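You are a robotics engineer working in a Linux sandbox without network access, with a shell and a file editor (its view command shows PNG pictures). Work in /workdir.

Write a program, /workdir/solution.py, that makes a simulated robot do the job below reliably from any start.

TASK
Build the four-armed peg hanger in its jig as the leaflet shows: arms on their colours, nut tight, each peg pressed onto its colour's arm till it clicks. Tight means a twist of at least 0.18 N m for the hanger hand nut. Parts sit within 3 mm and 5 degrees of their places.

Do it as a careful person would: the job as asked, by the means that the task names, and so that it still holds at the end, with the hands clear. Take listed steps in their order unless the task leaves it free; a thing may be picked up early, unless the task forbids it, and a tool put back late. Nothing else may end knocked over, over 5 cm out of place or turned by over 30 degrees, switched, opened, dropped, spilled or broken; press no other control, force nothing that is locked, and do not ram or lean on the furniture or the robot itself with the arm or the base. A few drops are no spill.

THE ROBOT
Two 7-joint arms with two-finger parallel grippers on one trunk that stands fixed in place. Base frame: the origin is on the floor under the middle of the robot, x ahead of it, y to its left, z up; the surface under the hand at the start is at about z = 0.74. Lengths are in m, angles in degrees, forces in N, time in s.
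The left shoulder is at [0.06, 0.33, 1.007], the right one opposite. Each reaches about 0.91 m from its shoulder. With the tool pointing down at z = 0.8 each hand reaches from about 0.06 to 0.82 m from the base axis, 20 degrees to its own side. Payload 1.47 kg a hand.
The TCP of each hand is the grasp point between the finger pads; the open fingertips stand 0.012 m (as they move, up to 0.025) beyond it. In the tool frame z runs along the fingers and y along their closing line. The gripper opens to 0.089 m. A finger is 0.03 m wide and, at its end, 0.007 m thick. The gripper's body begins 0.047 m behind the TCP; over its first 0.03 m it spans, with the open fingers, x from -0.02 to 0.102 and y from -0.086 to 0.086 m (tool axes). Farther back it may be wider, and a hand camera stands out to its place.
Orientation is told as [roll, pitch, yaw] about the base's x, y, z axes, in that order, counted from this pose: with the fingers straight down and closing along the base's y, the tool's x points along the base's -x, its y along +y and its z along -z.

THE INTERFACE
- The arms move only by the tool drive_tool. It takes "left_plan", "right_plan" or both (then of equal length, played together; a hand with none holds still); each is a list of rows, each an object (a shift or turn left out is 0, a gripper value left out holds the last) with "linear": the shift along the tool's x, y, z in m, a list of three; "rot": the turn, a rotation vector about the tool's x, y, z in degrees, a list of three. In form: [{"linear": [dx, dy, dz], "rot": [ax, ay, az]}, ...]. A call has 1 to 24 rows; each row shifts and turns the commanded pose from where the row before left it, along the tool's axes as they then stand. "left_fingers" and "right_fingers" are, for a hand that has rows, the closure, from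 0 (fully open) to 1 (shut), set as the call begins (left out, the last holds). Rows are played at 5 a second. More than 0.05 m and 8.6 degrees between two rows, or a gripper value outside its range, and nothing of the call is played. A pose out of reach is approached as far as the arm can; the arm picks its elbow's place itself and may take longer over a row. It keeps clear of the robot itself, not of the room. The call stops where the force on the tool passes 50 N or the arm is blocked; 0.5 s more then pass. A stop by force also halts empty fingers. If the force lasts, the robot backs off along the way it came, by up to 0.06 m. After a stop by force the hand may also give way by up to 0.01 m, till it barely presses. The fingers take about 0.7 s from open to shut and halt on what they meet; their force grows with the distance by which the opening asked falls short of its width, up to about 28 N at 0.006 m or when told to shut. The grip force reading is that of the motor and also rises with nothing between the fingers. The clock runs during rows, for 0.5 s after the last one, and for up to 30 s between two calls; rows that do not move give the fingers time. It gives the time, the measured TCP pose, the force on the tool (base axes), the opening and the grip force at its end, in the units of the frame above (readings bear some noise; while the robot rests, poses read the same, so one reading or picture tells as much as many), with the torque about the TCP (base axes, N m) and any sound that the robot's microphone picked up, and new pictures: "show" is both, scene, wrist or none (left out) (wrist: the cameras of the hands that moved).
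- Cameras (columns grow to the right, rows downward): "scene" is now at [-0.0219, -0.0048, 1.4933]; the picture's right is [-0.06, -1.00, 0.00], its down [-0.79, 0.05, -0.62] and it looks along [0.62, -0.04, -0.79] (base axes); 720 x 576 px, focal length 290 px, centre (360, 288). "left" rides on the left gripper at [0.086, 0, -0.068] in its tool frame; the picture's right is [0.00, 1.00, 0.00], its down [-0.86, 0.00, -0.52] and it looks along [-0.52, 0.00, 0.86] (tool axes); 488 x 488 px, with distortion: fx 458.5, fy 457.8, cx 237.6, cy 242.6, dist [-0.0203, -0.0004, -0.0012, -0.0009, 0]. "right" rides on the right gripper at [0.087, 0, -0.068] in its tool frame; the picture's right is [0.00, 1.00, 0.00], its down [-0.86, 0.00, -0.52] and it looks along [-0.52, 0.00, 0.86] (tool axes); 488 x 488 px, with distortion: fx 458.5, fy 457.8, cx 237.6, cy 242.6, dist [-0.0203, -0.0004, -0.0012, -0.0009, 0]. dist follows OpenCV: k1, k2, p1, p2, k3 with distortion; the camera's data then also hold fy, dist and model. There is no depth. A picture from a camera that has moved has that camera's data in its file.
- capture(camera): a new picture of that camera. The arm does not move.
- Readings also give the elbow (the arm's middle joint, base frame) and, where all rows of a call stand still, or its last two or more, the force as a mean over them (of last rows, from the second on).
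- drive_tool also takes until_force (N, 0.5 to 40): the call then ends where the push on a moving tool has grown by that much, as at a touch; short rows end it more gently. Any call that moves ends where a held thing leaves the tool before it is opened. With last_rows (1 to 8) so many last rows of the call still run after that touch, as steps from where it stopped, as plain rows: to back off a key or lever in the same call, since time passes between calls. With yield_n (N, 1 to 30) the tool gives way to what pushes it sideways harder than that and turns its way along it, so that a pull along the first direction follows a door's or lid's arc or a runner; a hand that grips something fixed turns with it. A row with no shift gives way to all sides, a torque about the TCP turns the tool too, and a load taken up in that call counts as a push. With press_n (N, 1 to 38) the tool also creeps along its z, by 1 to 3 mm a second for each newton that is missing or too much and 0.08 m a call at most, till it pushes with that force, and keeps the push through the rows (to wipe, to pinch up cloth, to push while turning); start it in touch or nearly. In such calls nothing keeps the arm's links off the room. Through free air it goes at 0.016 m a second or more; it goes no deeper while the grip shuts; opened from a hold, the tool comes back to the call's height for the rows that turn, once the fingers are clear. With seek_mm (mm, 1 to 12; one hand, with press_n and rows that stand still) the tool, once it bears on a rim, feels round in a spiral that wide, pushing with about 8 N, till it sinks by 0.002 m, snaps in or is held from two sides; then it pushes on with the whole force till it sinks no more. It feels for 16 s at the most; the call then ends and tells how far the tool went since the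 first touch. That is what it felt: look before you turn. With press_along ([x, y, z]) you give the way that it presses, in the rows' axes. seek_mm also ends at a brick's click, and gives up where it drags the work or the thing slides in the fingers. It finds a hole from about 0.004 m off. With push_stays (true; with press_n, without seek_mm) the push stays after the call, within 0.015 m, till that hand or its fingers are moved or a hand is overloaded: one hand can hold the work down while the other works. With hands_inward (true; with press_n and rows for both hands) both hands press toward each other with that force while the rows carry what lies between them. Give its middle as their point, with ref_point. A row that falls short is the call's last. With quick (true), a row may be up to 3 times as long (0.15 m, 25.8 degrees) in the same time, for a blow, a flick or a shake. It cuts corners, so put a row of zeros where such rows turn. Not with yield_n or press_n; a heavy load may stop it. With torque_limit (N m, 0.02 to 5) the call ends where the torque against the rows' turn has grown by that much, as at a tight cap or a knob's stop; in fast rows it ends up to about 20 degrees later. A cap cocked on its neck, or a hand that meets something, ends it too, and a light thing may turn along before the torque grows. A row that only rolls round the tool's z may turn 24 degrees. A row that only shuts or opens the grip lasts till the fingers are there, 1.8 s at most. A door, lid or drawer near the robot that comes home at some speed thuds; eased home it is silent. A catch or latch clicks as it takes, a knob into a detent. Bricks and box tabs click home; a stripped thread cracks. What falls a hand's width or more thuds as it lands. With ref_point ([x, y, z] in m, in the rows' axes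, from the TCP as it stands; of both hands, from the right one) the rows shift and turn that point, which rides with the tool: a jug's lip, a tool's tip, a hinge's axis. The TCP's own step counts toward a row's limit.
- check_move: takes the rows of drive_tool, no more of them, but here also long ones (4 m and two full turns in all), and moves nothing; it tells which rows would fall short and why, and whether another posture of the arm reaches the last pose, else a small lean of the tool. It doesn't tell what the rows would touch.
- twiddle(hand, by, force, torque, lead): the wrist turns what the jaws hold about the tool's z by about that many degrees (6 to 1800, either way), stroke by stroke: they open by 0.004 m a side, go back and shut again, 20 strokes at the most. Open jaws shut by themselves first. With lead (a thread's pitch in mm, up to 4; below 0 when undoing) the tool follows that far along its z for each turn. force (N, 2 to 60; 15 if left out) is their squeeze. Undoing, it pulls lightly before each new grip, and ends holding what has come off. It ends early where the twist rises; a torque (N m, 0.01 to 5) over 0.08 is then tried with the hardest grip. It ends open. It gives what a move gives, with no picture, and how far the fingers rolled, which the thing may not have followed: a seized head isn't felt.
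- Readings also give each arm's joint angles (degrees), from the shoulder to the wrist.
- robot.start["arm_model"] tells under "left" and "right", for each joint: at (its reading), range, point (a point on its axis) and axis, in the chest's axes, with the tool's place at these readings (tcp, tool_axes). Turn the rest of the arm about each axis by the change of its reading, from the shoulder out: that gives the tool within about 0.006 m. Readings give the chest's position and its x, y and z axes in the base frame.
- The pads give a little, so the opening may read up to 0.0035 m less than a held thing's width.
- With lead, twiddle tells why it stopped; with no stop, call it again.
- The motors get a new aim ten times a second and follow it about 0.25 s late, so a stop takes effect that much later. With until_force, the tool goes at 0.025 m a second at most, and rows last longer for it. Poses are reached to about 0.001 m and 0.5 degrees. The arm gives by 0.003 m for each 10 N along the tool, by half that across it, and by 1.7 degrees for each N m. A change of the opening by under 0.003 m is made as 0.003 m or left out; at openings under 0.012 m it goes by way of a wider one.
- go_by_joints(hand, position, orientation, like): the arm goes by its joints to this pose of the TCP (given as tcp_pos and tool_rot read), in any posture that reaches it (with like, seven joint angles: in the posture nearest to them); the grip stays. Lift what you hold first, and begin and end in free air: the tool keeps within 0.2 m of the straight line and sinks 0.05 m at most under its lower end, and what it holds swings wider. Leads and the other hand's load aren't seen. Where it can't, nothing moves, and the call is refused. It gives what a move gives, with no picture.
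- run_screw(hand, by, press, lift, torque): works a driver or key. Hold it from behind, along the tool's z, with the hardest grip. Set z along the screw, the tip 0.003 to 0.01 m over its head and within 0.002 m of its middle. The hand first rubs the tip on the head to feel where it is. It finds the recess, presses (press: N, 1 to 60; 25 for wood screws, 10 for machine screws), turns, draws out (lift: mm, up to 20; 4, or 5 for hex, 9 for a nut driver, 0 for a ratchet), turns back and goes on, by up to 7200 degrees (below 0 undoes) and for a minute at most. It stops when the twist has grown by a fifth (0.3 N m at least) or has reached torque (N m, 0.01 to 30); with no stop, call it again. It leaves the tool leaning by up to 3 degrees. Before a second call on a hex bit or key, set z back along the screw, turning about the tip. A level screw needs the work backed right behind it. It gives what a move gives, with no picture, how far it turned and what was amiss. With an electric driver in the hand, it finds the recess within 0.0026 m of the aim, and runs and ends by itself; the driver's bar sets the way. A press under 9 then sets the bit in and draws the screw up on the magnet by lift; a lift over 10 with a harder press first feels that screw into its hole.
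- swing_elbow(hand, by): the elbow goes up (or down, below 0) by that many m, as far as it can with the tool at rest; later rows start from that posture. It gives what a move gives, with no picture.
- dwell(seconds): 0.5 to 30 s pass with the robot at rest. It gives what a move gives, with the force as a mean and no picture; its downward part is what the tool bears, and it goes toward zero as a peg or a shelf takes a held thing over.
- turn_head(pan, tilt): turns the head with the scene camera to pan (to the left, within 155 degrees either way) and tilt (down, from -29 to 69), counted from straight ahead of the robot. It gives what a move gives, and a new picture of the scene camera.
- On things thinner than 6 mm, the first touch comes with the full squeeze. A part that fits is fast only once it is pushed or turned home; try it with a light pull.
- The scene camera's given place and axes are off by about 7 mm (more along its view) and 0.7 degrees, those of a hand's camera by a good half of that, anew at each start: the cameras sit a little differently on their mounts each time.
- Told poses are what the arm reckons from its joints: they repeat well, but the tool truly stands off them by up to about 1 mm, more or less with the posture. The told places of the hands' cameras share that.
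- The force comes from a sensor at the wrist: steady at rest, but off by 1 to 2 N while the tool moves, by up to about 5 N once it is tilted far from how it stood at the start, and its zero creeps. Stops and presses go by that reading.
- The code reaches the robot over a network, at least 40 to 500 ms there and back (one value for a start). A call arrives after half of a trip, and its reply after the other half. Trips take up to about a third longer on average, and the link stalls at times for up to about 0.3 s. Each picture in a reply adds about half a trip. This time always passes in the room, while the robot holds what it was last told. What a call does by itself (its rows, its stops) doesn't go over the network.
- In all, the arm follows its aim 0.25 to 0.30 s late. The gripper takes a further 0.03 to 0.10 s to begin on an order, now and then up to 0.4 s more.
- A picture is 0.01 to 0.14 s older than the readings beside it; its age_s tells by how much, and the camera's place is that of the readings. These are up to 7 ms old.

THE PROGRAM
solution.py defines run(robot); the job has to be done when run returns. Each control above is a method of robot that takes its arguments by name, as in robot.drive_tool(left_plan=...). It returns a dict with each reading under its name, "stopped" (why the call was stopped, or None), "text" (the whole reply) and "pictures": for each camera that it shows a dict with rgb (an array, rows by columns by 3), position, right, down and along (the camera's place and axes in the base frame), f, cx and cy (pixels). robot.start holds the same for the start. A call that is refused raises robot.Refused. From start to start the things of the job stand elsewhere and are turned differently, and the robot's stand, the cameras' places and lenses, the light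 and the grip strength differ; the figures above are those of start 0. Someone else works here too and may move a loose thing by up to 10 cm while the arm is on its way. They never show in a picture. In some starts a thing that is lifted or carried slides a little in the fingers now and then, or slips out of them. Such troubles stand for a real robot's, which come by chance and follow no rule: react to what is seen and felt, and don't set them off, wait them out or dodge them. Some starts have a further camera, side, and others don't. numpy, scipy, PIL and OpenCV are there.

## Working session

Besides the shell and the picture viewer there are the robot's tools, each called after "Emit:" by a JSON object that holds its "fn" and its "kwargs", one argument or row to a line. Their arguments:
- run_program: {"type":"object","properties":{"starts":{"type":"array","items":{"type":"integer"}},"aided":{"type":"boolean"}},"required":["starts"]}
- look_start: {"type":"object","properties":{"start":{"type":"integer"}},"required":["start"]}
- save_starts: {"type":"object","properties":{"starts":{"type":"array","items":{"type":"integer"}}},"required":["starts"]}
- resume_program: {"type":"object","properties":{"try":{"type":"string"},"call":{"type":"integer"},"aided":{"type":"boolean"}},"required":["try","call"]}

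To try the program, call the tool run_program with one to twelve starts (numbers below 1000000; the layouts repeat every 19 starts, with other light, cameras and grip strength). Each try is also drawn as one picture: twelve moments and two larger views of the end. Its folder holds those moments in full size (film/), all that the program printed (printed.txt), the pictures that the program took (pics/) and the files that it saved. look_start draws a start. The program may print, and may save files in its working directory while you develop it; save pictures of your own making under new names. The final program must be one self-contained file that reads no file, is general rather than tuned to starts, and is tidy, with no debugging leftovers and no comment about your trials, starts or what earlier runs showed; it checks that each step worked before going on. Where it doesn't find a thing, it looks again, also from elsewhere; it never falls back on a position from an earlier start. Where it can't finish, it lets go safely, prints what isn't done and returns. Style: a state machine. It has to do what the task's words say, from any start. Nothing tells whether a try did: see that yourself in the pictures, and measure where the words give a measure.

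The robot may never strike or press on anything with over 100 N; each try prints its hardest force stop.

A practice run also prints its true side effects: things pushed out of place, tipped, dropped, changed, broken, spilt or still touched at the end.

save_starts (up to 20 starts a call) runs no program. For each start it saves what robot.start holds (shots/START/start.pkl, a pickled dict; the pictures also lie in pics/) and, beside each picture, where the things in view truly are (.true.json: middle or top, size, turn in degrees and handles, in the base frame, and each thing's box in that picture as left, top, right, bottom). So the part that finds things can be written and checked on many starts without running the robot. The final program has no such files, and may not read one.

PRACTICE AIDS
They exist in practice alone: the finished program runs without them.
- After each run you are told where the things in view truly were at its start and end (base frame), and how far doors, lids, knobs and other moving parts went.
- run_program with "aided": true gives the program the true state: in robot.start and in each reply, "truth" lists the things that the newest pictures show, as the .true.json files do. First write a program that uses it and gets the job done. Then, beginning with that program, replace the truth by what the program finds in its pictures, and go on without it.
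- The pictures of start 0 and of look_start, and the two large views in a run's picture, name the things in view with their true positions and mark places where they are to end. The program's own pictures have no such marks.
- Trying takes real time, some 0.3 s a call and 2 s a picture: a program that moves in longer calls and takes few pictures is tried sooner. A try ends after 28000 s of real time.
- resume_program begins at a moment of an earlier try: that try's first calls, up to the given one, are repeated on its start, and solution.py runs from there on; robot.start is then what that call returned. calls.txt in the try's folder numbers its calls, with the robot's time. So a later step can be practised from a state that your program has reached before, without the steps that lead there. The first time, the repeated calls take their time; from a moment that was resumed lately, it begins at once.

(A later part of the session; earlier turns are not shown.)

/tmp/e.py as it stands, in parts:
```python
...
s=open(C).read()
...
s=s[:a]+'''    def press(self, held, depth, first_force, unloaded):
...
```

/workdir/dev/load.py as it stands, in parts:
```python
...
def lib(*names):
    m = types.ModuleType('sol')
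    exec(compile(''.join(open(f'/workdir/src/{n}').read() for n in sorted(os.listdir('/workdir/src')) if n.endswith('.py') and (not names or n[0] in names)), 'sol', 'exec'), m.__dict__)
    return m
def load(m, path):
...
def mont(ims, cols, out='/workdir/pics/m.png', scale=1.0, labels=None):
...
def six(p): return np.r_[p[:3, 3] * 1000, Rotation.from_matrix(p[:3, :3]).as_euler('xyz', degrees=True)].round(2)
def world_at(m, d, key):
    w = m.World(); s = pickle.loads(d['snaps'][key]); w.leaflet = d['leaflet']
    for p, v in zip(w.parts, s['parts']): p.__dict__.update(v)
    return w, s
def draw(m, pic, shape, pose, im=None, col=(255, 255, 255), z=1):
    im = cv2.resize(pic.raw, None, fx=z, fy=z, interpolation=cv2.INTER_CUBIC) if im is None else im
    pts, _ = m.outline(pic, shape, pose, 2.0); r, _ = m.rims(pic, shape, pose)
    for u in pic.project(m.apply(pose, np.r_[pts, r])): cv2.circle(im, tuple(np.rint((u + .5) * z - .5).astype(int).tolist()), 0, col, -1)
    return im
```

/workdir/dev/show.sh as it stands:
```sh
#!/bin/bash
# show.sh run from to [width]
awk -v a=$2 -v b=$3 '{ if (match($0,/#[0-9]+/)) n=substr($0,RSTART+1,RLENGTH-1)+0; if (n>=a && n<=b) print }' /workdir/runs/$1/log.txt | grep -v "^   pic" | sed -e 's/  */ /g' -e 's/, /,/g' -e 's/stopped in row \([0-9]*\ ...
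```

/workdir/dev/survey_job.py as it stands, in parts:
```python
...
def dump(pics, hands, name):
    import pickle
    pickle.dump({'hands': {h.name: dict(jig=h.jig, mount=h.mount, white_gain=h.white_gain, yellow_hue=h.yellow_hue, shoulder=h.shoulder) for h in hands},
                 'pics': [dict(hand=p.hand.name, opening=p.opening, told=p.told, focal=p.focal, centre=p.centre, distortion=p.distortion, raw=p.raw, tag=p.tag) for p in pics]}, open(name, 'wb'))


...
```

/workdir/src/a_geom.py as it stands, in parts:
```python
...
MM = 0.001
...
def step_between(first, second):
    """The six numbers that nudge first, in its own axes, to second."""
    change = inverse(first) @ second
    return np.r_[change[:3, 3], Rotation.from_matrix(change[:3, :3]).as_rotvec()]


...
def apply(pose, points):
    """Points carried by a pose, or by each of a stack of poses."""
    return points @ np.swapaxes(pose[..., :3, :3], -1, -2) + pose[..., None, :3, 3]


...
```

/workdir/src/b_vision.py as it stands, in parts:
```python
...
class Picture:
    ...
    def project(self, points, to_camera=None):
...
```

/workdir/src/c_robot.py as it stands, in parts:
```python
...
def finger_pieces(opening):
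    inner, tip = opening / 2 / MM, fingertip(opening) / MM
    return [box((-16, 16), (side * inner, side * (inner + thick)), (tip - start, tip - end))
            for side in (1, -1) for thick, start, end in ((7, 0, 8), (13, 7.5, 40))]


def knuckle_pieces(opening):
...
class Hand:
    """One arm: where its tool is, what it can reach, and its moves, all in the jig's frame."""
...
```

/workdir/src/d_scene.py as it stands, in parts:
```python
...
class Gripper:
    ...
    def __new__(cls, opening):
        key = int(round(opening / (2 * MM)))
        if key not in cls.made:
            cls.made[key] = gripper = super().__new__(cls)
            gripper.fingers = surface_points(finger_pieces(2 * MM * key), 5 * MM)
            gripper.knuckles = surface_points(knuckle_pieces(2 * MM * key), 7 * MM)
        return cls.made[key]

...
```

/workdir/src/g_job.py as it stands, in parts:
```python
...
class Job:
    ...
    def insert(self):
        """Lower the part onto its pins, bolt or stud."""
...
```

Emit:
{"fn": "run_program", "kwargs": {
  "starts": [39,41,45,47,48,56]
}}

```text
start 39: the program ran to its end; ended at 1083 s after 637 calls; force stops 0; side effects: none; picture: runs/015_start39/film.png
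truly, at the start (base frame, m): pink hanger arm middle [0.6, -0.339, 0.762], turned 159.0 degrees; yellow hanger arm middle [0.571, 0.1, 0.762], turned 0.0 degrees; blue hanger arm middle [0.632, 0.169, 0.762], turned 177.0 degrees; green hanger arm middle [0.393, -0.069, 0.762], turned 117.0 degrees; hanger clamp plate middle [0.667, 0.272, 0.759], turned -74.0 degrees; hanger hand nut middle [0.559, -0.444, 0.762], turned 108.0 degrees; pink hanger peg middle [0.449, -0.323, 0.782], turned 0.0 degrees; pink hanger peg middle [0.449, 0.105, 0.782], turned 0.0 degrees; pink hanger peg middle [0.391, -0.381, 0.782], turned 0.0 degrees; yellow hanger peg middle [0.391, 0.163, 0.782], turned 0.0 degrees; yellow hanger peg middle [0.391, -0.265, 0.782], turned 0.0 degrees; yellow hanger peg middle [0.449, 0.221, 0.782], turned 0.0 degrees; blue hanger peg middle [0.449, 0.163, 0.782], turned 0.0 degrees; blue hanger peg middle [0.391, 0.221, 0.782], turned 0.0 degrees; blue hanger peg middle [0.449, -0.265, 0.782], turned 0.0 degrees; green hanger peg middle [0.391, -0.323, 0.782], turned 0.0 degrees
truly, at the end (base frame, m): pink hanger arm middle [0.575, -0.143, 0.847], turned -45.0 degrees; yellow hanger arm middle [0.575, -0.017, 0.847], turned 45.0 degrees; blue hanger arm middle [0.45, -0.017, 0.847], turned 135.0 degrees; green hanger arm middle [0.449, -0.142, 0.847], turned -135.0 degrees; hanger clamp plate middle [0.512, -0.08, 0.856], turned -138.0 degrees; hanger hand nut middle [0.512, -0.08, 0.871], turned 120.0 degrees; pink hanger peg middle [0.564, -0.133, 0.877], turned -45.0 degrees; pink hanger peg middle [0.621, -0.189, 0.877], turned -44.0 degrees; pink hanger peg middle [0.593, -0.161, 0.877], turned -45.0 degrees; yellow hanger peg middle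 [0.593, 0.001, 0.877], turned 46.0 degrees; yellow hanger peg middle [0.621, 0.029, 0.877], turned 46.0 degrees; yellow hanger peg middle [0.565, -0.028, 0.877], turned 46.0 degrees; blue hanger peg middle [0.432, 0.001, 0.877], turned -45.0 degrees; blue hanger peg middle [0.404, 0.029, 0.877], turned -45.0 degrees; blue hanger peg middle [0.46, -0.028, 0.877], turned -45.0 degrees; green hanger peg middle [0.431, -0.16, 0.877], turned 45.0 degrees
The hanger is built.

start 41: the program ran to its end; ended at 1043 s after 691 calls; force stops 0; side effects: none; picture: runs/015_start41/film.png
truly, at the start (base frame, m): pink hanger arm middle [0.571, -0.265, 0.762], turned 0.0 degrees; yellow hanger arm middle [0.571, 0.15, 0.762], turned 0.0 degrees; blue hanger arm middle [0.671, 0.027, 0.759], turned -102.0 degrees; green hanger arm middle [0.5, -0.147, 0.762], turned -167.0 degrees; hanger clamp plate middle [0.635, 0.348, 0.761], turned 30.0 degrees; hanger hand nut middle [0.351, -0.402, 0.756], turned 27.0 degrees; pink hanger peg middle [0.449, -0.273, 0.782], turned 0.0 degrees; pink hanger peg middle [0.449, 0.155, 0.782], turned 0.0 degrees; pink hanger peg middle [0.391, -0.331, 0.782], turned 0.0 degrees; yellow hanger peg middle [0.391, 0.213, 0.782], turned 0.0 degrees; yellow hanger peg middle [0.391, -0.215, 0.782], turned 0.0 degrees; yellow hanger peg middle [0.449, 0.271, 0.782], turned 0.0 degrees; blue hanger peg middle [0.449, 0.213, 0.782], turned 0.0 degrees; blue hanger peg middle [0.391, 0.271, 0.782], turned 0.0 degrees; blue hanger peg middle [0.449, -0.215, 0.782], turned 0.0 degrees; green hanger peg middle [0.391, -0.273, 0.782], turned 0.0 degrees
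truly, at the end (base frame, m): pink hanger arm middle [0.574, -0.093, 0.847], turned -45.0 degrees; yellow hanger arm middle [0.574, 0.032, 0.847], turned 46.0 degrees; blue hanger arm middle [0.45, 0.032, 0.847], turned 135.0 degrees; green hanger arm middle [0.449, -0.092, 0.847], turned -135.0 degrees; hanger clamp plate middle [0.512, -0.031, 0.856], turned 57.0 degrees; hanger hand nut middle [0.511, -0.03, 0.871], turned 161.0 degrees; pink hanger peg middle [0.592, -0.111, 0.877], turned -46.0 degrees; pink hanger peg middle [0.564, -0.083, 0.877], turned -45.0 degrees; pink hanger peg middle [0.621, -0.14, 0.877], turned -46.0 degrees; yellow hanger peg middle [0.592, 0.051, 0.877], turned 46.0 degrees; yellow hanger peg middle [0.619, 0.079, 0.877], turned 46.0 degrees; yellow hanger peg middle [0.564, 0.022, 0.877], turned 47.0 degrees; blue hanger peg middle [0.432, 0.05, 0.877], turned -46.0 degrees; blue hanger peg middle [0.404, 0.079, 0.877], turned -45.0 degrees; blue hanger peg middle [0.46, 0.022, 0.877], turned -45.0 degrees; green hanger peg middle [0.431, -0.11, 0.877], turned 45.0 degrees
yellow peg: it does not click
The hanger is built.

start 45: the program ran to its end; ended at 780 s after 408 calls; force stops 0; side effects: none; picture: runs/015_start45/film.png
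truly, at the start (base frame, m): pink hanger arm middle [0.485, -0.304, 0.762], turned 65.0 degrees; yellow hanger arm middle [0.471, 0.15, 0.762], turned 0.0 degrees; blue hanger arm middle [0.555, 0.22, 0.762], turned -5.0 degrees; green hanger arm middle [0.591, -0.084, 0.747], turned -90.0 degrees; hanger clamp plate middle [0.446, 0.311, 0.761], turned 149.0 degrees; hanger hand nut middle [0.382, -0.403, 0.762], turned 97.0 degrees; pink hanger peg middle [0.349, -0.273, 0.782], turned 0.0 degrees; pink hanger peg middle [0.349, 0.155, 0.782], turned 0.0 degrees; pink hanger peg middle [0.291, -0.331, 0.782], turned 0.0 degrees; yellow hanger peg middle [0.291, 0.213, 0.782], turned 0.0 degrees; yellow hanger peg middle [0.291, -0.215, 0.782], turned 0.0 degrees; yellow hanger peg middle [0.349, 0.271, 0.782], turned 0.0 degrees; blue hanger peg middle [0.349, 0.213, 0.782], turned 0.0 degrees; blue hanger peg middle [0.291, 0.271, 0.782], turned 0.0 degrees; blue hanger peg middle [0.349, -0.215, 0.782], turned 0.0 degrees; green hanger peg middle [0.291, -0.273, 0.782], turned 0.0 degrees
truly, at the end (base frame, m): pink hanger arm middle [0.474, -0.093, 0.847], turned -45.0 degrees; yellow hanger arm middle [0.474, 0.032, 0.847], turned 45.0 degrees; blue hanger arm middle [0.349, 0.032, 0.847], turned 135.0 degrees; green hanger arm middle [0.591, -0.084, 0.747], turned -90.0 degrees; hanger clamp plate middle [0.446, 0.311, 0.761], turned 149.0 degrees; hanger hand nut middle [0.382, -0.403, 0.762], turned 97.0 degrees; pink hanger peg middle [0.349, -0.273, 0.782], turned 0.0 degrees; pink hanger peg middle [0.349, 0.155, 0.782], turned 0.0 degrees; pink hanger peg middle [0.291, -0.331, 0.782], turned 0.0 degrees; yellow hanger peg middle [0.291,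 0.213, 0.782], turned 0.0 degrees; yellow hanger peg middle [0.291, -0.215, 0.782], turned 0.0 degrees; yellow hanger peg middle [0.349, 0.271, 0.782], turned 0.0 degrees; blue hanger peg middle [0.349, 0.213, 0.782], turned 0.0 degrees; blue hanger peg middle [0.291, 0.271, 0.782], turned 0.0 degrees; blue hanger peg middle [0.349, -0.215, 0.782], turned 0.0 degrees; green hanger peg middle [0.291, -0.273, 0.782], turned 0.0 degrees
green arm: the fingers met something on the way to it
green arm: the fingers met something on the way to it
green arm: the fingers met something on the way to it
green arm: the fingers met something on the way to it
green arm: the fingers met something on the way to it
green arm: the fingers met something on the way to it
green arm: the fingers met something on the way to it
green arm: the fingers met something on the way to it
green arm: the fingers met something on the way to it
green arm: the fingers met something on the way to it
Not fitted: green arm, white clamp plate, orange nut, pink peg, pink peg, pink peg, yellow peg, yellow peg, yellow peg, blue peg, blue peg, blue peg, green peg, green peg, green peg

start 47: the program ran to its end; ended at 1046 s after 680 calls; force stops 0; side effects: none; picture: runs/015_start47/film.png
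truly, at the start (base frame, m): pink hanger arm middle [0.521, -0.265, 0.762], turned 0.0 degrees; yellow hanger arm middle [0.622, 0.057, 0.757], turned -98.0 degrees; blue hanger arm middle [0.521, 0.205, 0.762], turned 0.0 degrees; green hanger arm middle [0.475, -0.172, 0.762], turned 170.0 degrees; hanger clamp plate middle [0.525, 0.363, 0.758], turned -103.0 degrees; hanger hand nut middle [0.364, -0.431, 0.748], turned 8.0 degrees; pink hanger peg middle [0.399, -0.273, 0.782], turned 0.0 degrees; pink hanger peg middle [0.399, 0.155, 0.782], turned 0.0 degrees; pink hanger peg middle [0.341, -0.331, 0.782], turned 0.0 degrees; yellow hanger peg middle [0.341, 0.213, 0.782], turned 0.0 degrees; yellow hanger peg middle [0.341, -0.215, 0.782], turned 0.0 degrees; yellow hanger peg middle [0.399, 0.271, 0.782], turned 0.0 degrees; blue hanger peg middle [0.399, 0.213, 0.782], turned 0.0 degrees; blue hanger peg middle [0.341, 0.271, 0.782], turned 0.0 degrees; blue hanger peg middle [0.399, -0.215, 0.782], turned 0.0 degrees; green hanger peg middle [0.341, -0.273, 0.782], turned 0.0 degrees
truly, at the end (base frame, m): pink hanger arm middle [0.525, -0.091, 0.847], turned -45.0 degrees; yellow hanger arm middle [0.524, 0.034, 0.847], turned 45.0 degrees; blue hanger arm middle [0.4, 0.034, 0.847], turned 134.0 degrees; green hanger arm middle [0.4, -0.091, 0.847], turned -135.0 degrees; hanger clamp plate middle [0.462, -0.029, 0.856], turned 110.0 degrees; hanger hand nut middle [0.462, -0.029, 0.871], turned 93.0 degrees; pink hanger peg middle [0.543, -0.109, 0.877], turned -45.0 degrees; pink hanger peg middle [0.515, -0.081, 0.877], turned -45.0 degrees; pink hanger peg middle [0.571, -0.137, 0.877], turned -45.0 degrees; yellow hanger peg middle [0.542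, 0.053, 0.877], turned 46.0 degrees; yellow hanger peg middle [0.57, 0.081, 0.877], turned 45.0 degrees; yellow hanger peg middle [0.514, 0.024, 0.877], turned 47.0 degrees; blue hanger peg middle [0.382, 0.052, 0.877], turned -46.0 degrees; blue hanger peg middle [0.354, 0.081, 0.877], turned -46.0 degrees; blue hanger peg middle [0.41, 0.024, 0.877], turned -45.0 degrees; green hanger peg middle [0.382, -0.109, 0.877], turned 46.0 degrees
blue peg: it does not click
The hanger is built.

start 48: the program ran to its end; ended at 771 s after 399 calls; force stops 0; side effects: none; picture: runs/015_start48/film.png
truly, at the start (base frame, m): pink hanger arm middle [0.671, -0.265, 0.762], turned 0.0 degrees; yellow hanger arm middle [0.793, 0.006, 0.747], turned 93.0 degrees; blue hanger arm middle [0.671, 0.205, 0.762], turned 0.0 degrees; green hanger arm middle [0.625, -0.163, 0.762], turned 57.0 degrees; hanger clamp plate middle [0.745, 0.299, 0.761], turned -62.0 degrees; hanger hand nut middle [0.737, -0.37, 0.762], turned 83.0 degrees; pink hanger peg middle [0.549, -0.273, 0.782], turned 0.0 degrees; pink hanger peg middle [0.549, 0.155, 0.782], turned 0.0 degrees; pink hanger peg middle [0.491, -0.331, 0.782], turned 0.0 degrees; yellow hanger peg middle [0.491, 0.213, 0.782], turned 0.0 degrees; yellow hanger peg middle [0.491, -0.215, 0.782], turned 0.0 degrees; yellow hanger peg middle [0.549, 0.271, 0.782], turned 0.0 degrees; blue hanger peg middle [0.549, 0.213, 0.782], turned 0.0 degrees; blue hanger peg middle [0.491, 0.271, 0.782], turned 0.0 degrees; blue hanger peg middle [0.549, -0.215, 0.782], turned 0.0 degrees; green hanger peg middle [0.491, -0.273, 0.782], turned 0.0 degrees
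truly, at the end (base frame, m): pink hanger arm middle [0.674, -0.093, 0.847], turned -45.0 degrees; yellow hanger arm middle [0.64, -0.214, 0.762], turned 151.0 degrees; blue hanger arm middle [0.549, 0.032, 0.847], turned 135.0 degrees; green hanger arm middle [0.549, -0.092, 0.847], turned -135.0 degrees; hanger clamp plate middle [0.745, 0.299, 0.761], turned -62.0 degrees; hanger hand nut middle [0.737, -0.37, 0.762], turned 83.0 degrees; pink hanger peg middle [0.549, -0.273, 0.782], turned 0.0 degrees; pink hanger peg middle [0.549, 0.155, 0.782], turned 0.0 degrees; pink hanger peg middle [0.491, -0.331, 0.782], turned 0.0 degrees; yellow hanger peg middle [0.491, 0.213, 0.782], turned 0.0 degrees; yellow hanger peg middle [0.491, -0.215, 0.782], turned 0.0 degrees; yellow hanger peg middle [0.549, 0.271, 0.782], turned 0.0 degrees; blue hanger peg middle [0.549, 0.213, 0.782], turned 0.0 degrees; blue hanger peg middle [0.491, 0.271, 0.782], turned 0.0 degrees; blue hanger peg middle [0.549, -0.215, 0.782], turned 0.0 degrees; green hanger peg middle [0.491, -0.273, 0.782], turned 0.0 degrees
green arm: the fingers did not close on it
yellow arm: the fingers met something on the way to it
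yellow arm: the fingers met something on the way to it
yellow arm: the fingers met something on the way to it
yellow arm: the fingers met something on the way to it
yellow arm: the fingers met something on the way to it
yellow arm: the fingers met something on the way to it
yellow arm: the fingers met something on the way to it
yellow arm: the fingers met something on the way to it
Not fitted: yellow arm, white clamp plate, orange nut, pink peg, pink peg, pink peg, yellow peg, yellow peg, yellow peg, blue peg, blue peg, blue peg, green peg, green peg, green peg

start 56: the program ran to its end; ended at 1174 s after 704 calls; force stops 0; side effects: none; picture: runs/015_start56/film.png
truly, at the start (base frame, m): pink hanger arm middle [0.767, -0.292, 0.762], turned 166.0 degrees; yellow hanger arm middle [0.771, 0.153, 0.762], turned -166.0 degrees; blue hanger arm middle [0.721, 0.205, 0.762], turned 0.0 degrees; green hanger arm middle [0.741, -0.178, 0.762], turned -164.0 degrees; hanger clamp plate middle [0.546, 0.348, 0.761], turned -100.0 degrees; hanger hand nut middle [0.579, -0.401, 0.762], turned 67.0 degrees; pink hanger peg middle [0.599, -0.273, 0.782], turned 0.0 degrees; pink hanger peg middle [0.599, 0.155, 0.782], turned 0.0 degrees; pink hanger peg middle [0.541, -0.331, 0.782], turned 0.0 degrees; yellow hanger peg middle [0.541, 0.213, 0.782], turned 0.0 degrees; yellow hanger peg middle [0.541, -0.215, 0.782], turned 0.0 degrees; yellow hanger peg middle [0.599, 0.271, 0.782], turned 0.0 degrees; blue hanger peg middle [0.599, 0.213, 0.782], turned 0.0 degrees; blue hanger peg middle [0.541, 0.271, 0.782], turned 0.0 degrees; blue hanger peg middle [0.599, -0.215, 0.782], turned 0.0 degrees; green hanger peg middle [0.541, -0.273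, 0.782], turned 0.0 degrees
truly, at the end (base frame, m): pink hanger arm middle [0.724, -0.094, 0.847], turned -45.0 degrees; yellow hanger arm middle [0.724, 0.032, 0.847], turned 46.0 degrees; blue hanger arm middle [0.6, 0.033, 0.847], turned 133.0 degrees; green hanger arm middle [0.6, -0.095, 0.847], turned -133.0 degrees; hanger clamp plate middle [0.662, -0.031, 0.856], turned -12.0 degrees; hanger hand nut middle [0.661, -0.031, 0.871], turned -127.0 degrees; pink hanger peg middle [0.713, -0.083, 0.877], turned 135.0 degrees; pink hanger peg middle [0.742, -0.111, 0.877], turned -45.0 degrees; pink hanger peg middle [0.77, -0.14, 0.877], turned 135.0 degrees; yellow hanger peg middle [0.741, 0.05, 0.877], turned -135.0 degrees; yellow hanger peg middle [0.752, 0.3, 0.782], turned 30.0 degrees; yellow hanger peg middle [0.713, 0.021, 0.877], turned -135.0 degrees; blue hanger peg middle [0.599, 0.213, 0.782], turned 0.0 degrees; blue hanger peg middle [0.599, -0.215, 0.782], turned 0.0 degrees; green hanger peg middle [0.541, -0.273, 0.782], turned 0.0 degrees; green hanger peg middle [0.541, 0.155, 0.782], turned 0.0 degrees
green arm: it does not go down
yellow peg: it does not click
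yellow peg: it is not where it was
yellow peg: it is not to be found
yellow peg: it is not where it was
Not fitted: yellow peg, blue peg, blue peg, blue peg, green peg, green peg, green peg
```

```bash
cd /workdir; grep -n "STATE\|TROUBLE" runs/015_start45/log.txt | grep -n "green arm\|TROUBLE" | head -12; n=$(grep -m1 -B1 TROUBLE runs/015_start45/log.txt | grep -o "#[0-9]*" | tr -d '#'); dev/show.sh 015_start45 $((n-22)) $((n+2)) 210
```

```text
30:274:STATE examine #181 green arm
31:283:STATE plan #188 green arm
32:285:STATE pick #188 green arm
33:294:TROUBLE Lost the fingers met something on the way to it
34:295:STATE recover #195 green arm
35:297:STATE next_step #196 green arm
36:298:STATE examine #196 green arm
37:309:STATE plan #205 green arm
38:311:STATE pick #205 green arm
39:318:TROUBLE Lost the fingers met something on the way to it
40:319:STATE recover #210 green arm
41:321:STATE next_step #211 green arm
 #173 t315.6 r 11 [0.4785,-0.1984,0.9141] F [0.6,-0.6,-0.7] T [0.09,0.09,-0.01] w 0.018 27.9 
 #174 t318.1 r 9 [0.4728,-0.0928,0.8835] F [0.1,-0.3,-0.5] T [0.02,0.01,-0.01] w 0.018 28.2 
 measure pink arm pics [48] sup 0.98 n 139 pose [ 62.09 -62.35 17.84 0.06 0.2 -44.79] step [ 0.03 0.15 0.01 -0. -0.05 -0.03]
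 measure pink arm pics [48] sup 0.99 n 139 pose [ 62.08 -62.34 17.82 0.06 0.28 -44.79] step [ 0.03 0.15 0.03 0. -0.14 -0.03]
 measure white hub pics [48] sup 0.00 n 0 pose [0. 0. 0. 0. 0. 0.] step [0. 0. 0. 0. 0. 0.]
 grasp right [ 0.01 -0.35 26.54 179.98 0.07 0.04] askew False w 0.018 cpu 0.2
STATE insert #175 pink arm
 #176 t319.7 r 2 [0.473,-0.093,0.8772] F [0.6,-0.4,-0.5] T [0.05,0.08,-0.01] w 0.018 28.6 
 #177 t321.9 r 7 l_force=4 [0.4738,-0.0923,0.8652] F [0.4,-0.3,0.0] T [0.03,0.09,0.0] w 0.018 27.7 row7 TOUCH
 let go pink arm [-0.06 0.88 -0.46 0.06 -0. 0.11] False
 #178 t323.3 r 2 fingers=0.7 [0.4738,-0.0923,0.8652] F [0.5,-0.3,-0.5] T [0.02,0.08,0.0] w 0.0267 0.0 
 #179 t324.7 r 3 [0.473,-0.0924,0.8797] F [0.2,-0.6,-0.6] T [0.07,0.03,-0.01] w 0.0267 0.0 
 #180 t325.8 r 2 [0.4733,-0.0926,0.9103] F [0.2,-0.6,-0.6] T [0.08,0.03,-0.02] w 0.0267 0.1 
STATE verify #180 pink arm
 measure pink arm pics [49] sup 0.99 n 198 pose [ 63.6 -62.35 -0.37 0. -0.26 -44.91] step [ 0.56 0.89 -0.37 0. -0.26 0.09]
STATE next_step #181 pink arm
STATE examine #181 green arm
 #182 t328.0 r 5 [0.5803,-0.0777,0.8422] F [0.3,0.0,-0.7] T [-0.02,0.01,-0.01] w 0.0267 0.1 
 #183 t329.8 r 2 fingers=0.0 [0.5802,-0.0777,0.8421] F [0.4,-0.1,-0.7] T [0.0,0.02,-0.01] w 0.0884 0.0 
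 #185 t333.1 r 11 [0.5798,-0.0616,0.8406] F [0.2,-0.6,-0.5] T [0.06,0.01,0.0] w 0.0887 0.1 
 #187 t336.9 r 13 [0.5791,-0.079,0.8428] F [0.2,-0.9,-0.7] T [0.11,0.03,0.0] w 0.0884 0.1 
 recognise green arm pics [50,51,52] clump 4251 [178. -54. -88.] sup 0.99 n 640 pose [ 173.89 -53.64 -87.2 -136.47 0.08 -90.28]
STATE plan #188 green arm
 grasp left [-30. -11.74 -15.34 30. -0. 180. ] askew True w 0.0206 cpu 1.3
STATE pick #188 green arm
 #189 t342.1 r 10 [0.4797,-0.2538,0.969] F [0.4,-0.5,-0.4] T [0.05,0.06,-0.01] w 0.0887 0.0 
 #190 t344.9 r 10 [0.3692,-0.4497,1.0806] F [0.9,-0.5,-0.3] T [0.06,0.12,-0.01] w 0.0887 0.0 
 #191 t348.7 l 15 [0.573,-0.0551,0.8159] F [-0.2,-0.1,-0.4] T [0.02,-0.03,0.01] w 0.0267 0.1 
 #192 t349.8 l 2 fingers=0.66 [0.573,-0.0549,0.816] F [0.0,0.1,-0.3] T [-0.01,0.0,0.01] w 0.0307 0.1 
 measure green arm pics [53] sup 0.93 n 199 pose [ 173.99 -55.56 -86.96 -136.42 -0.57 -90.4 ] step [ 1.91 -0.26 -0.1 0.04 0.56 -0.37]
 #194 t351.4 l 2 [0.578,-0.0561,0.7935] F [-0.2,0.0,-0.2] T [0.0,-0.02,0.01] w 0.0307 0.1 
 #195 t353.4 l 6 l_force=5 [0.5822,-0.0566,0.7781] F [0.0,0.2,0.1] T [-0.03,0.02,0.0] w 0.0307 0.0 row6 TOUCH
TROUBLE Lost the fingers met something on the way to it
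STATE recover #195 green arm
 #196 t355.0 l 4 [0.5747,-0.0561,0.8065] F [0.0,0.1,-0.2] T [-0.02,0.0,0.0] w 0.0307 0.1 
STATE next_step #196 green arm
STATE examine #196 green arm
 #197 t358.8 l 15 [0.3706,0.3892,1.0806] F [0.3,-0.1,0.0] T [0.01,0.06,0.01] w 0.0307 0.0 
```

```bash
cd /workdir && grep "STATE\|TROUBLE\|  grasp\|recognise" runs/015_start48/log.txt | grep -v "next_step\|recover" | sed 's/  */ /g' | cut -c1-170 | sed -n 9,75p
```

```text
STATE examine #70 green arm
 recognise green arm pics [23, 24, 25] clump 4208 [ 13. -132. -74.] sup 0.99 n 660 pose [ 14.22 -133.32 -85.68 -1.88 0.07 57.17]
STATE plan #80 green arm
 grasp right [ -0. 0. 26.8 180. 0. 180. ] askew False w 0.018 cpu 0.2
STATE pick #80 green arm
TROUBLE Lost the fingers did not close on it
STATE examine #90 green arm
 recognise green arm pics [27, 28, 29] clump 2816 [ 70. -89. -74.] sup 0.95 n 411 pose [ 86.07 -67.88 -85.2 0.41 -0.01 55.21]
STATE plan #97 green arm
 grasp right [-64.15 0. 29.69 180. 14. 180. ] askew False w 0.018 cpu 0.1
STATE pick #97 green arm
 grasp right [-64.8 -0.33 28.78 179.97 14.42 179.76] askew False w 0.018 cpu 0.2
STATE deliver #107 green arm
 grasp right [-64.8 -0.33 28.78 179.97 14.42 179.76] askew False w 0.018 cpu 0.0
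STATE set_down #107 green arm
STATE examine #114 green arm
 recognise green arm pics [33, 34, 35] clump 4124 [ -29. -121. -75.] sup 0.97 n 643 pose [ -29.62 -121.22 -85.85 0.23 0.06 120.03]
STATE plan #121 green arm
 grasp right [ 8.85 0. 29.69 180. 14. 180. ] askew False w 0.018 cpu 0.2
STATE pick #121 green arm
 grasp right [ 9.38 -0.31 29.09 179.99 13.81 179.84] askew False w 0.018 cpu 0.2
STATE deliver #132 green arm
 grasp right [ 9.31 -0.25 28.99 180. 13.83 179.92] askew False w 0.018 cpu 0.2
STATE insert #134 green arm
STATE verify #140 green arm
STATE examine #141 blue arm
 recognise blue arm pics [40, 41, 42] clump 4075 [ 60. 236. -75.] sup 1.00 n 669 pose [ 60.16 235.09 -85.51 -0.08 -0.01 -0.07]
STATE plan #150 blue arm
 grasp left [ 6.15 -0. 29.69 180. 14. 0. ] askew False w 0.018 cpu 0.1
STATE pick #150 blue arm
 grasp left [ 6.37 0.05 30.66 -180. 14.06 0. ] askew False w 0.018 cpu 0.2
STATE deliver #159 blue arm
 grasp left [ 6.45 -0.06 30.86 -179.98 14.05 0.01] askew False w 0.018 cpu 0.2
STATE insert #162 blue arm
STATE verify #171 blue arm
STATE examine #172 pink arm
 recognise pink arm pics [47, 48, 49] clump 4001 [ 61. -235. -76.] sup 1.00 n 677 pose [ 60.03 -234.96 -85.68 0.31 0.07 -0.04]
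STATE plan #184 pink arm
 grasp right [ 0. -0. 26.8 180. 0. -0. ] askew False w 0.018 cpu 0.1
STATE pick #184 pink arm
 grasp right [ -0.14 0.27 27.12 -180. 0.04 0.07] askew False w 0.018 cpu 0.2
STATE deliver #193 pink arm
 grasp right [ -0.05 0.31 27.03 -179.99 0.12 0.07] askew False w 0.018 cpu 0.2
STATE insert #195 pink arm
STATE verify #204 pink arm
STATE examine #205 yellow arm
 recognise yellow arm pics [54] clump 5183 [180. 37. -86.] sup 0.99 n 235 pose [175.12 35.71 -87.11 133.88 -0.33 93.11]
STATE plan #208 yellow arm
 grasp right [ -21.58 13.19 -17.84 -30.75 -12.09 -172.89] askew True w 0.0206 cpu 0.8
STATE pick #208 yellow arm
TROUBLE Lost the fingers met something on the way to it
STATE examine #214 yellow arm
 recognise yellow arm pics [56] clump 5178 [179. 37. -86.] sup 0.99 n 236 pose [175. 35.69 -86.96 133.93 -0.2 93.1 ]
STATE plan #217 yellow arm
 grasp right [ -21.58 13.19 -17.84 -30.75 -12.09 -172.89] askew True w 0.0206 cpu 0.9
STATE pick #217 yellow arm
TROUBLE Lost the fingers met something on the way to it
STATE examine #223 yellow arm
 recognise yellow arm pics [58] clump 5207 [180. 37. -86.] sup 1.00 n 237 pose [175.16 35.62 -87.14 133.95 -0.29 93.09]
STATE plan #226 yellow arm
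 grasp right [ -21.58 13.19 -17.84 -30.75 -12.09 -172.89] askew True w 0.0206 cpu 0.8
STATE pick #226 yellow arm
TROUBLE Lost the fingers met something on the way to it
STATE examine #232 yellow arm
 recognise yellow arm pics [60] clump 5176 [179. 37. -86.] sup 0.99 n 236 pose [174.92 35.97 -87. 133.99 -0.15 93.09]
STATE plan #235 yellow arm
 grasp right [ -21.58 13.19 -17.84 -30.75 -12.09 -172.89] askew True w 0.0206 cpu 0.9
```

```bash
cd /workdir && cat > dev/t15.py <<'EOF'
import sys; sys.path.insert(0,'dev')
from load import *
m=lib(); ims=[]
for run,idx,pi in (('015_start45',(50,51,53),2),('015_start48',(54,55,57),0)):
    hands,pics,d=load(m,f'runs/{run}/dump.pkl')
    me=[x for x in d['measures'] if x['pics']==[idx[2]]][0]
    for i in idx: ims.append(draw(m,pics[i],m.ARM,me['fit'][0]))
mont(ims,3,scale=0.85)
EOF
python3 dev/t15.py; grep -B2 "TROUBLE" runs/015_start45/log.txt | grep TOUCH | cut -c1-110 | sed 's/  */ /g'; grep -B1 "TROUBLE" runs/015_start48/log.txt | grep TOUCH | cut -c1-110| sed 's/  */ /g'; grep "STATE\|TROUBLE\|  grasp\|recognise" runs/015_start48/log.txt | grep -v "next_step\|recover" | sed 's/  */ /g' | cut -c1-170 | tail -32
```

```text
 #195 t353.4 l 6 l_force=5 [0.5822, -0.0566, 0.7781] F [0.0, 0.2, 0.1] T [-0.03, 0.02, 0.0] w 0.0307 0.0 s
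 #210 t387.4 r 6 l_force=5 [0.5813, -0.0766, 0.7771] F [0.3, -0.5, -0.4] T [0.05, 0.02, -0.01] w 0.0304 0.
 #224 t415.9 r 6 l_force=5 [0.5818, -0.0779, 0.777] F [0.5, -0.6, -0.5] T [0.06, 0.05, -0.01] w 0.0304 0.2
 #239 t445.8 r 6 l_force=5 [0.5813, -0.0776, 0.7771] F [0.3, -0.6, -0.2] T [0.06, 0.02, 0.01] w 0.0307 0.1
 #292 t549.8 r 6 l_force=5 [0.582, -0.0778, 0.7769] F [0.5, -0.2, 0.1] T [0.0, 0.06, -0.02] w 0.0304 0.1 s
 #309 t581.6 r 6 l_force=5 [0.581, -0.0778, 0.777] F [0.0, -0.3, -0.1] T [0.01, 0.06, -0.01] w 0.0307 0.1 
 #324 t611.2 r 6 l_force=5 [0.5821, -0.0776, 0.777] F [0.8, -0.6, -0.3] T [0.04, 0.06, -0.01] w 0.0304 0.1
 #340 t642.0 r 6 l_force=5 [0.5819, -0.0775, 0.777] F [1.0, -0.8, -0.3] T [0.08, 0.08, -0.01] w 0.0304 0.1
 #390 t742.5 r 6 l_force=5 [0.5817, -0.0783, 0.7771] F [0.7, -0.6, -0.3] T [-0.02, 0.07, -0.02] w 0.0304 0
 #407 t775.5 r 6 l_force=5 [0.5813, -0.0774, 0.7769] F [0.6, -1.6, -0.1] T [0.14, 0.05, 0.03] w 0.0307 0.1
 #213 t390.2 r 6 l_force=5 [0.784, -0.0164, 0.7778] F [-0.7, 0.0, 0.9] T [-0.03, -0.02, -0.02] w 0.0307 0.
 #222 t408.6 r 6 l_force=5 [0.7841, -0.016, 0.778] F [-0.4, 0.5, 0.5] T [-0.05, -0.08, -0.05] w 0.0307 0.1
 #231 t426.7 r 6 l_force=5 [0.7844, -0.0153, 0.778] F [-0.8, 0.0, 0.9] T [-0.04, -0.07, -0.02] w 0.0307 0.
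 #239 t443.9 r 6 l_force=5 [0.7847, -0.0154, 0.7776] F [1.6, 0.5, -0.9] T [0.0, -0.17, -0.04] w 0.0304 0.1
 #282 t536.9 r 6 l_force=5 [0.7849, -0.0156, 0.7776] F [-0.8, 0.1, 0.7] T [-0.05, -0.11, -0.04] w 0.0307 0
 #291 t555.4 r 6 l_force=5 [0.7846, -0.0154, 0.778] F [-1.0, 0.5, 0.6] T [0.01, -0.08, -0.03] w 0.0307 0.2
 #300 t573.5 r 6 l_force=5 [0.7845, -0.0162, 0.7779] F [-1.2, -0.1, 0.8] T [-0.05, -0.07, -0.02] w 0.0307 
 #310 t594.0 r 6 l_force=5 [0.784, -0.0166, 0.7779] F [-1.3, -0.2, 0.9] T [-0.01, -0.08, -0.02] w 0.0304 0
STATE pick #295 yellow arm
TROUBLE Lost the fingers met something on the way to it
STATE examine #301 yellow arm
 recognise yellow arm pics [80] clump 5223 [180. 37. -86.] sup 1.00 n 237 pose [175.05 35.64 -87.03 133.93 -0.05 93.11]
STATE plan #304 yellow arm
 grasp right [ -21.58 13.19 -17.84 -30.75 -12.09 -172.89] askew True w 0.0206 cpu 0.8
STATE pick #304 yellow arm
TROUBLE Lost the fingers met something on the way to it
STATE take_stock #311 yellow arm
 recognise yellow arm pics [88, 82, 83, 89] clump 1342 [178. 35. -87.] sup 0.98 n 410 pose [175.37 35.79 -86.63 132.05 0.26 93.22]
 recognise white clamp plate pics [91, 90, 93] clump 2800 [133. 328. -78.] sup 1.00 n 225 pose [134.32 328.85 -85.32 0.51 0.54 2. ]
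 recognise orange nut pics [85, 84, 86, 88] clump 470 [ 127. -340. -75.] sup 1.00 n 129 pose [ 125.68 -339.98 -85.32 0.31 0.71 0.04]
STATE examine #345 yellow arm
 recognise yellow arm pics [94] clump 5351 [180. 37. -86.] sup 1.00 n 234 pose [175.62 36.02 -86.93 134.83 -0.38 93.09]
STATE plan #347 yellow arm
 grasp right [ -21.58 13.19 -17.84 -30.75 -12.09 -172.89] askew True w 0.0206 cpu 0.8
STATE pick #347 yellow arm
 grasp right [ -22.39 13.06 -13.97 -34.72 -11.63 -172.19] askew True w 0.0205 cpu 0.2
STATE deliver #360 yellow arm
 grasp right [ -22.39 13.06 -13.97 -34.72 -11.63 -172.19] askew True w 0.0205 cpu 0.0
STATE set_down #360 yellow arm
STATE examine #369 yellow arm
 recognise yellow arm pics [98, 99, 100] clump 3897 [ 29. -269. -74.] sup 1.00 n 643 pose [ 32.26 -266.89 -72.71 136.59 -0.01 -60.41]
STATE plan #377 yellow arm
 grasp right [-36. 16.85 -9.14 -50. 0. 180. ] askew True w 0.0192 cpu 1.8
STATE pick #377 yellow arm
 grasp right [ -37.12 19.64 5.14 -89.78 0.15 -178.55] askew True w 0.0099 cpu 0.2
STATE deliver #389 yellow arm
 grasp right [ -37.12 19.64 5.14 -89.78 0.15 -178.55] askew True w 0.0099 cpu 0.0
STATE set_down #389 yellow arm
STATE give_up #398 yellow arm
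STATE withdraw #398 yellow arm
```

View /workdir/pics/m.png

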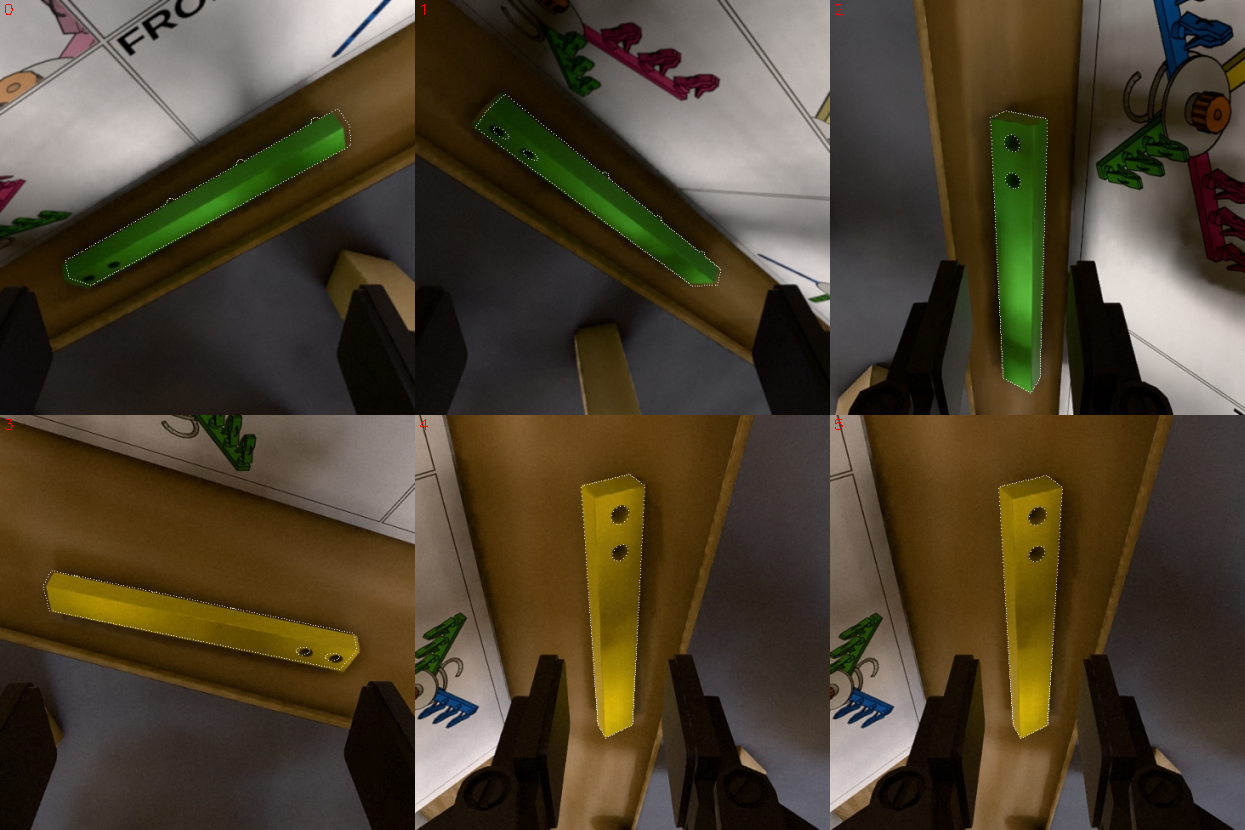

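```bash
cd /workdir && cat > dev/t16.py <<'EOF'
import sys; sys.path.insert(0,'dev')
from load import *
m=lib(); ims=[]; MM=1e-3
for run,i,tcp in (('015_start45',53,[0.5822, -0.0566, 0.7781]),('015_start48',55,[0.784, -0.0164, 0.7778])):
    hands,pics,d=load(m,f'runs/{run}/dump.pkl'); p=pics[i]; z=2
    me=[x for x in d['measures'] if x['pics']==[i]][0]
    im=draw(m,p,m.ARM,me['fit'][0],z=z)
    ys=np.arange(-0.2,0.2,0.002)
    for x,zz,c in ((0.14,-0.086,(255,0,0)),(0.14,-0.1,(0,255,255)),(0.15,-0.086,(0,0,255))):
        for u in p.project(np.c_[ys*0+x,ys,ys*0+zz]): cv2.circle(im,tuple((u*z).astype(int).tolist()),1,c,-1)
    for piece in m.finger_pieces(p.opening)+m.knuckle_pieces(p.opening):
        cv2.polylines(im,[cv2.convexHull((p.project(m.apply(p.tool,piece))*z).astype(np.int32))],True,(0,255,0),1)
    ims.append(im[:,150:830])
    k=[k for k in sorted(d['snaps']) if k[1]=='recover' and k[0]>d['pics'][i]['call']][0]; w,s=world_at(m,d,k)
    H=m.Hand.__new__(m.Hand); H.__dict__.update(s['hands'][s['hand']]); H.name=s['hand']
    goal=me['fit'][0]@s['grasp'][0]; print('goal',six(goal),'at',six(H.pose),'short',m.step_between(goal,H.pose)[:3]*1e3, 'leaflet',w.leaflet[0])
    for piece in m.finger_pieces(H.opening):
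        q=m.apply(H.pose,piece); print('  ',(q[q[:,2].argsort()[:2]]*1e3).round(1).tolist())
    print('  arm', (m.apply(me['fit'][0],m.BAR)*1e3).round(1)[:4].tolist())
mont(ims,2)
EOF
python3 dev/t16.py
```

```text
goal [172.14 -25.36 -68.05 166.42   0.57  89.6 ] at [171.41 -25.61 -61.98 166.46   0.37  89.73] short [-0.32  0.72 -6.07] leaflet [ 0.2  -0.29 -0.1 ]
   [[192.2, -9.8, -82.4], [192.0, -41.8, -82.2]]
   [[190.4, -9.8, -75.1], [190.3, -41.8, -74.9]]
   [[155.5, -9.7, -91.3], [155.4, -41.7, -91.1]]
   [[147.9, -9.6, -85.4], [147.8, -41.6, -85.2]]
  arm [[181.0, 19.0, -81.5], [187.9, 18.8, -88.7], [168.0, 18.9, -93.9], [174.9, 18.8, -101.1]]
goal [ 173.91   15.55  -65.76 -165.03   13.77  -83.15] at [ 173.19   13.96  -61.27 -165.19   13.76  -83.11] short [ 0.38 -0.34 -4.79] leaflet [ 0.24 -0.26 -0.1 ]
   [[159.0, 3.7, -93.8], [165.8, 4.1, -92.0]]
   [[151.5, 1.4, -88.2], [164.1, 2.1, -85.0]]
   [[195.5, 5.8, -84.4], [202.2, 6.1, -82.7]]
   [[193.8, 3.8, -77.4], [206.3, 4.5, -74.1]]
  arm [[173.6, -37.4, -94.2], [180.6, -36.9, -101.4], [186.4, -36.7, -81.6], [193.4, -36.3, -88.8]]
```

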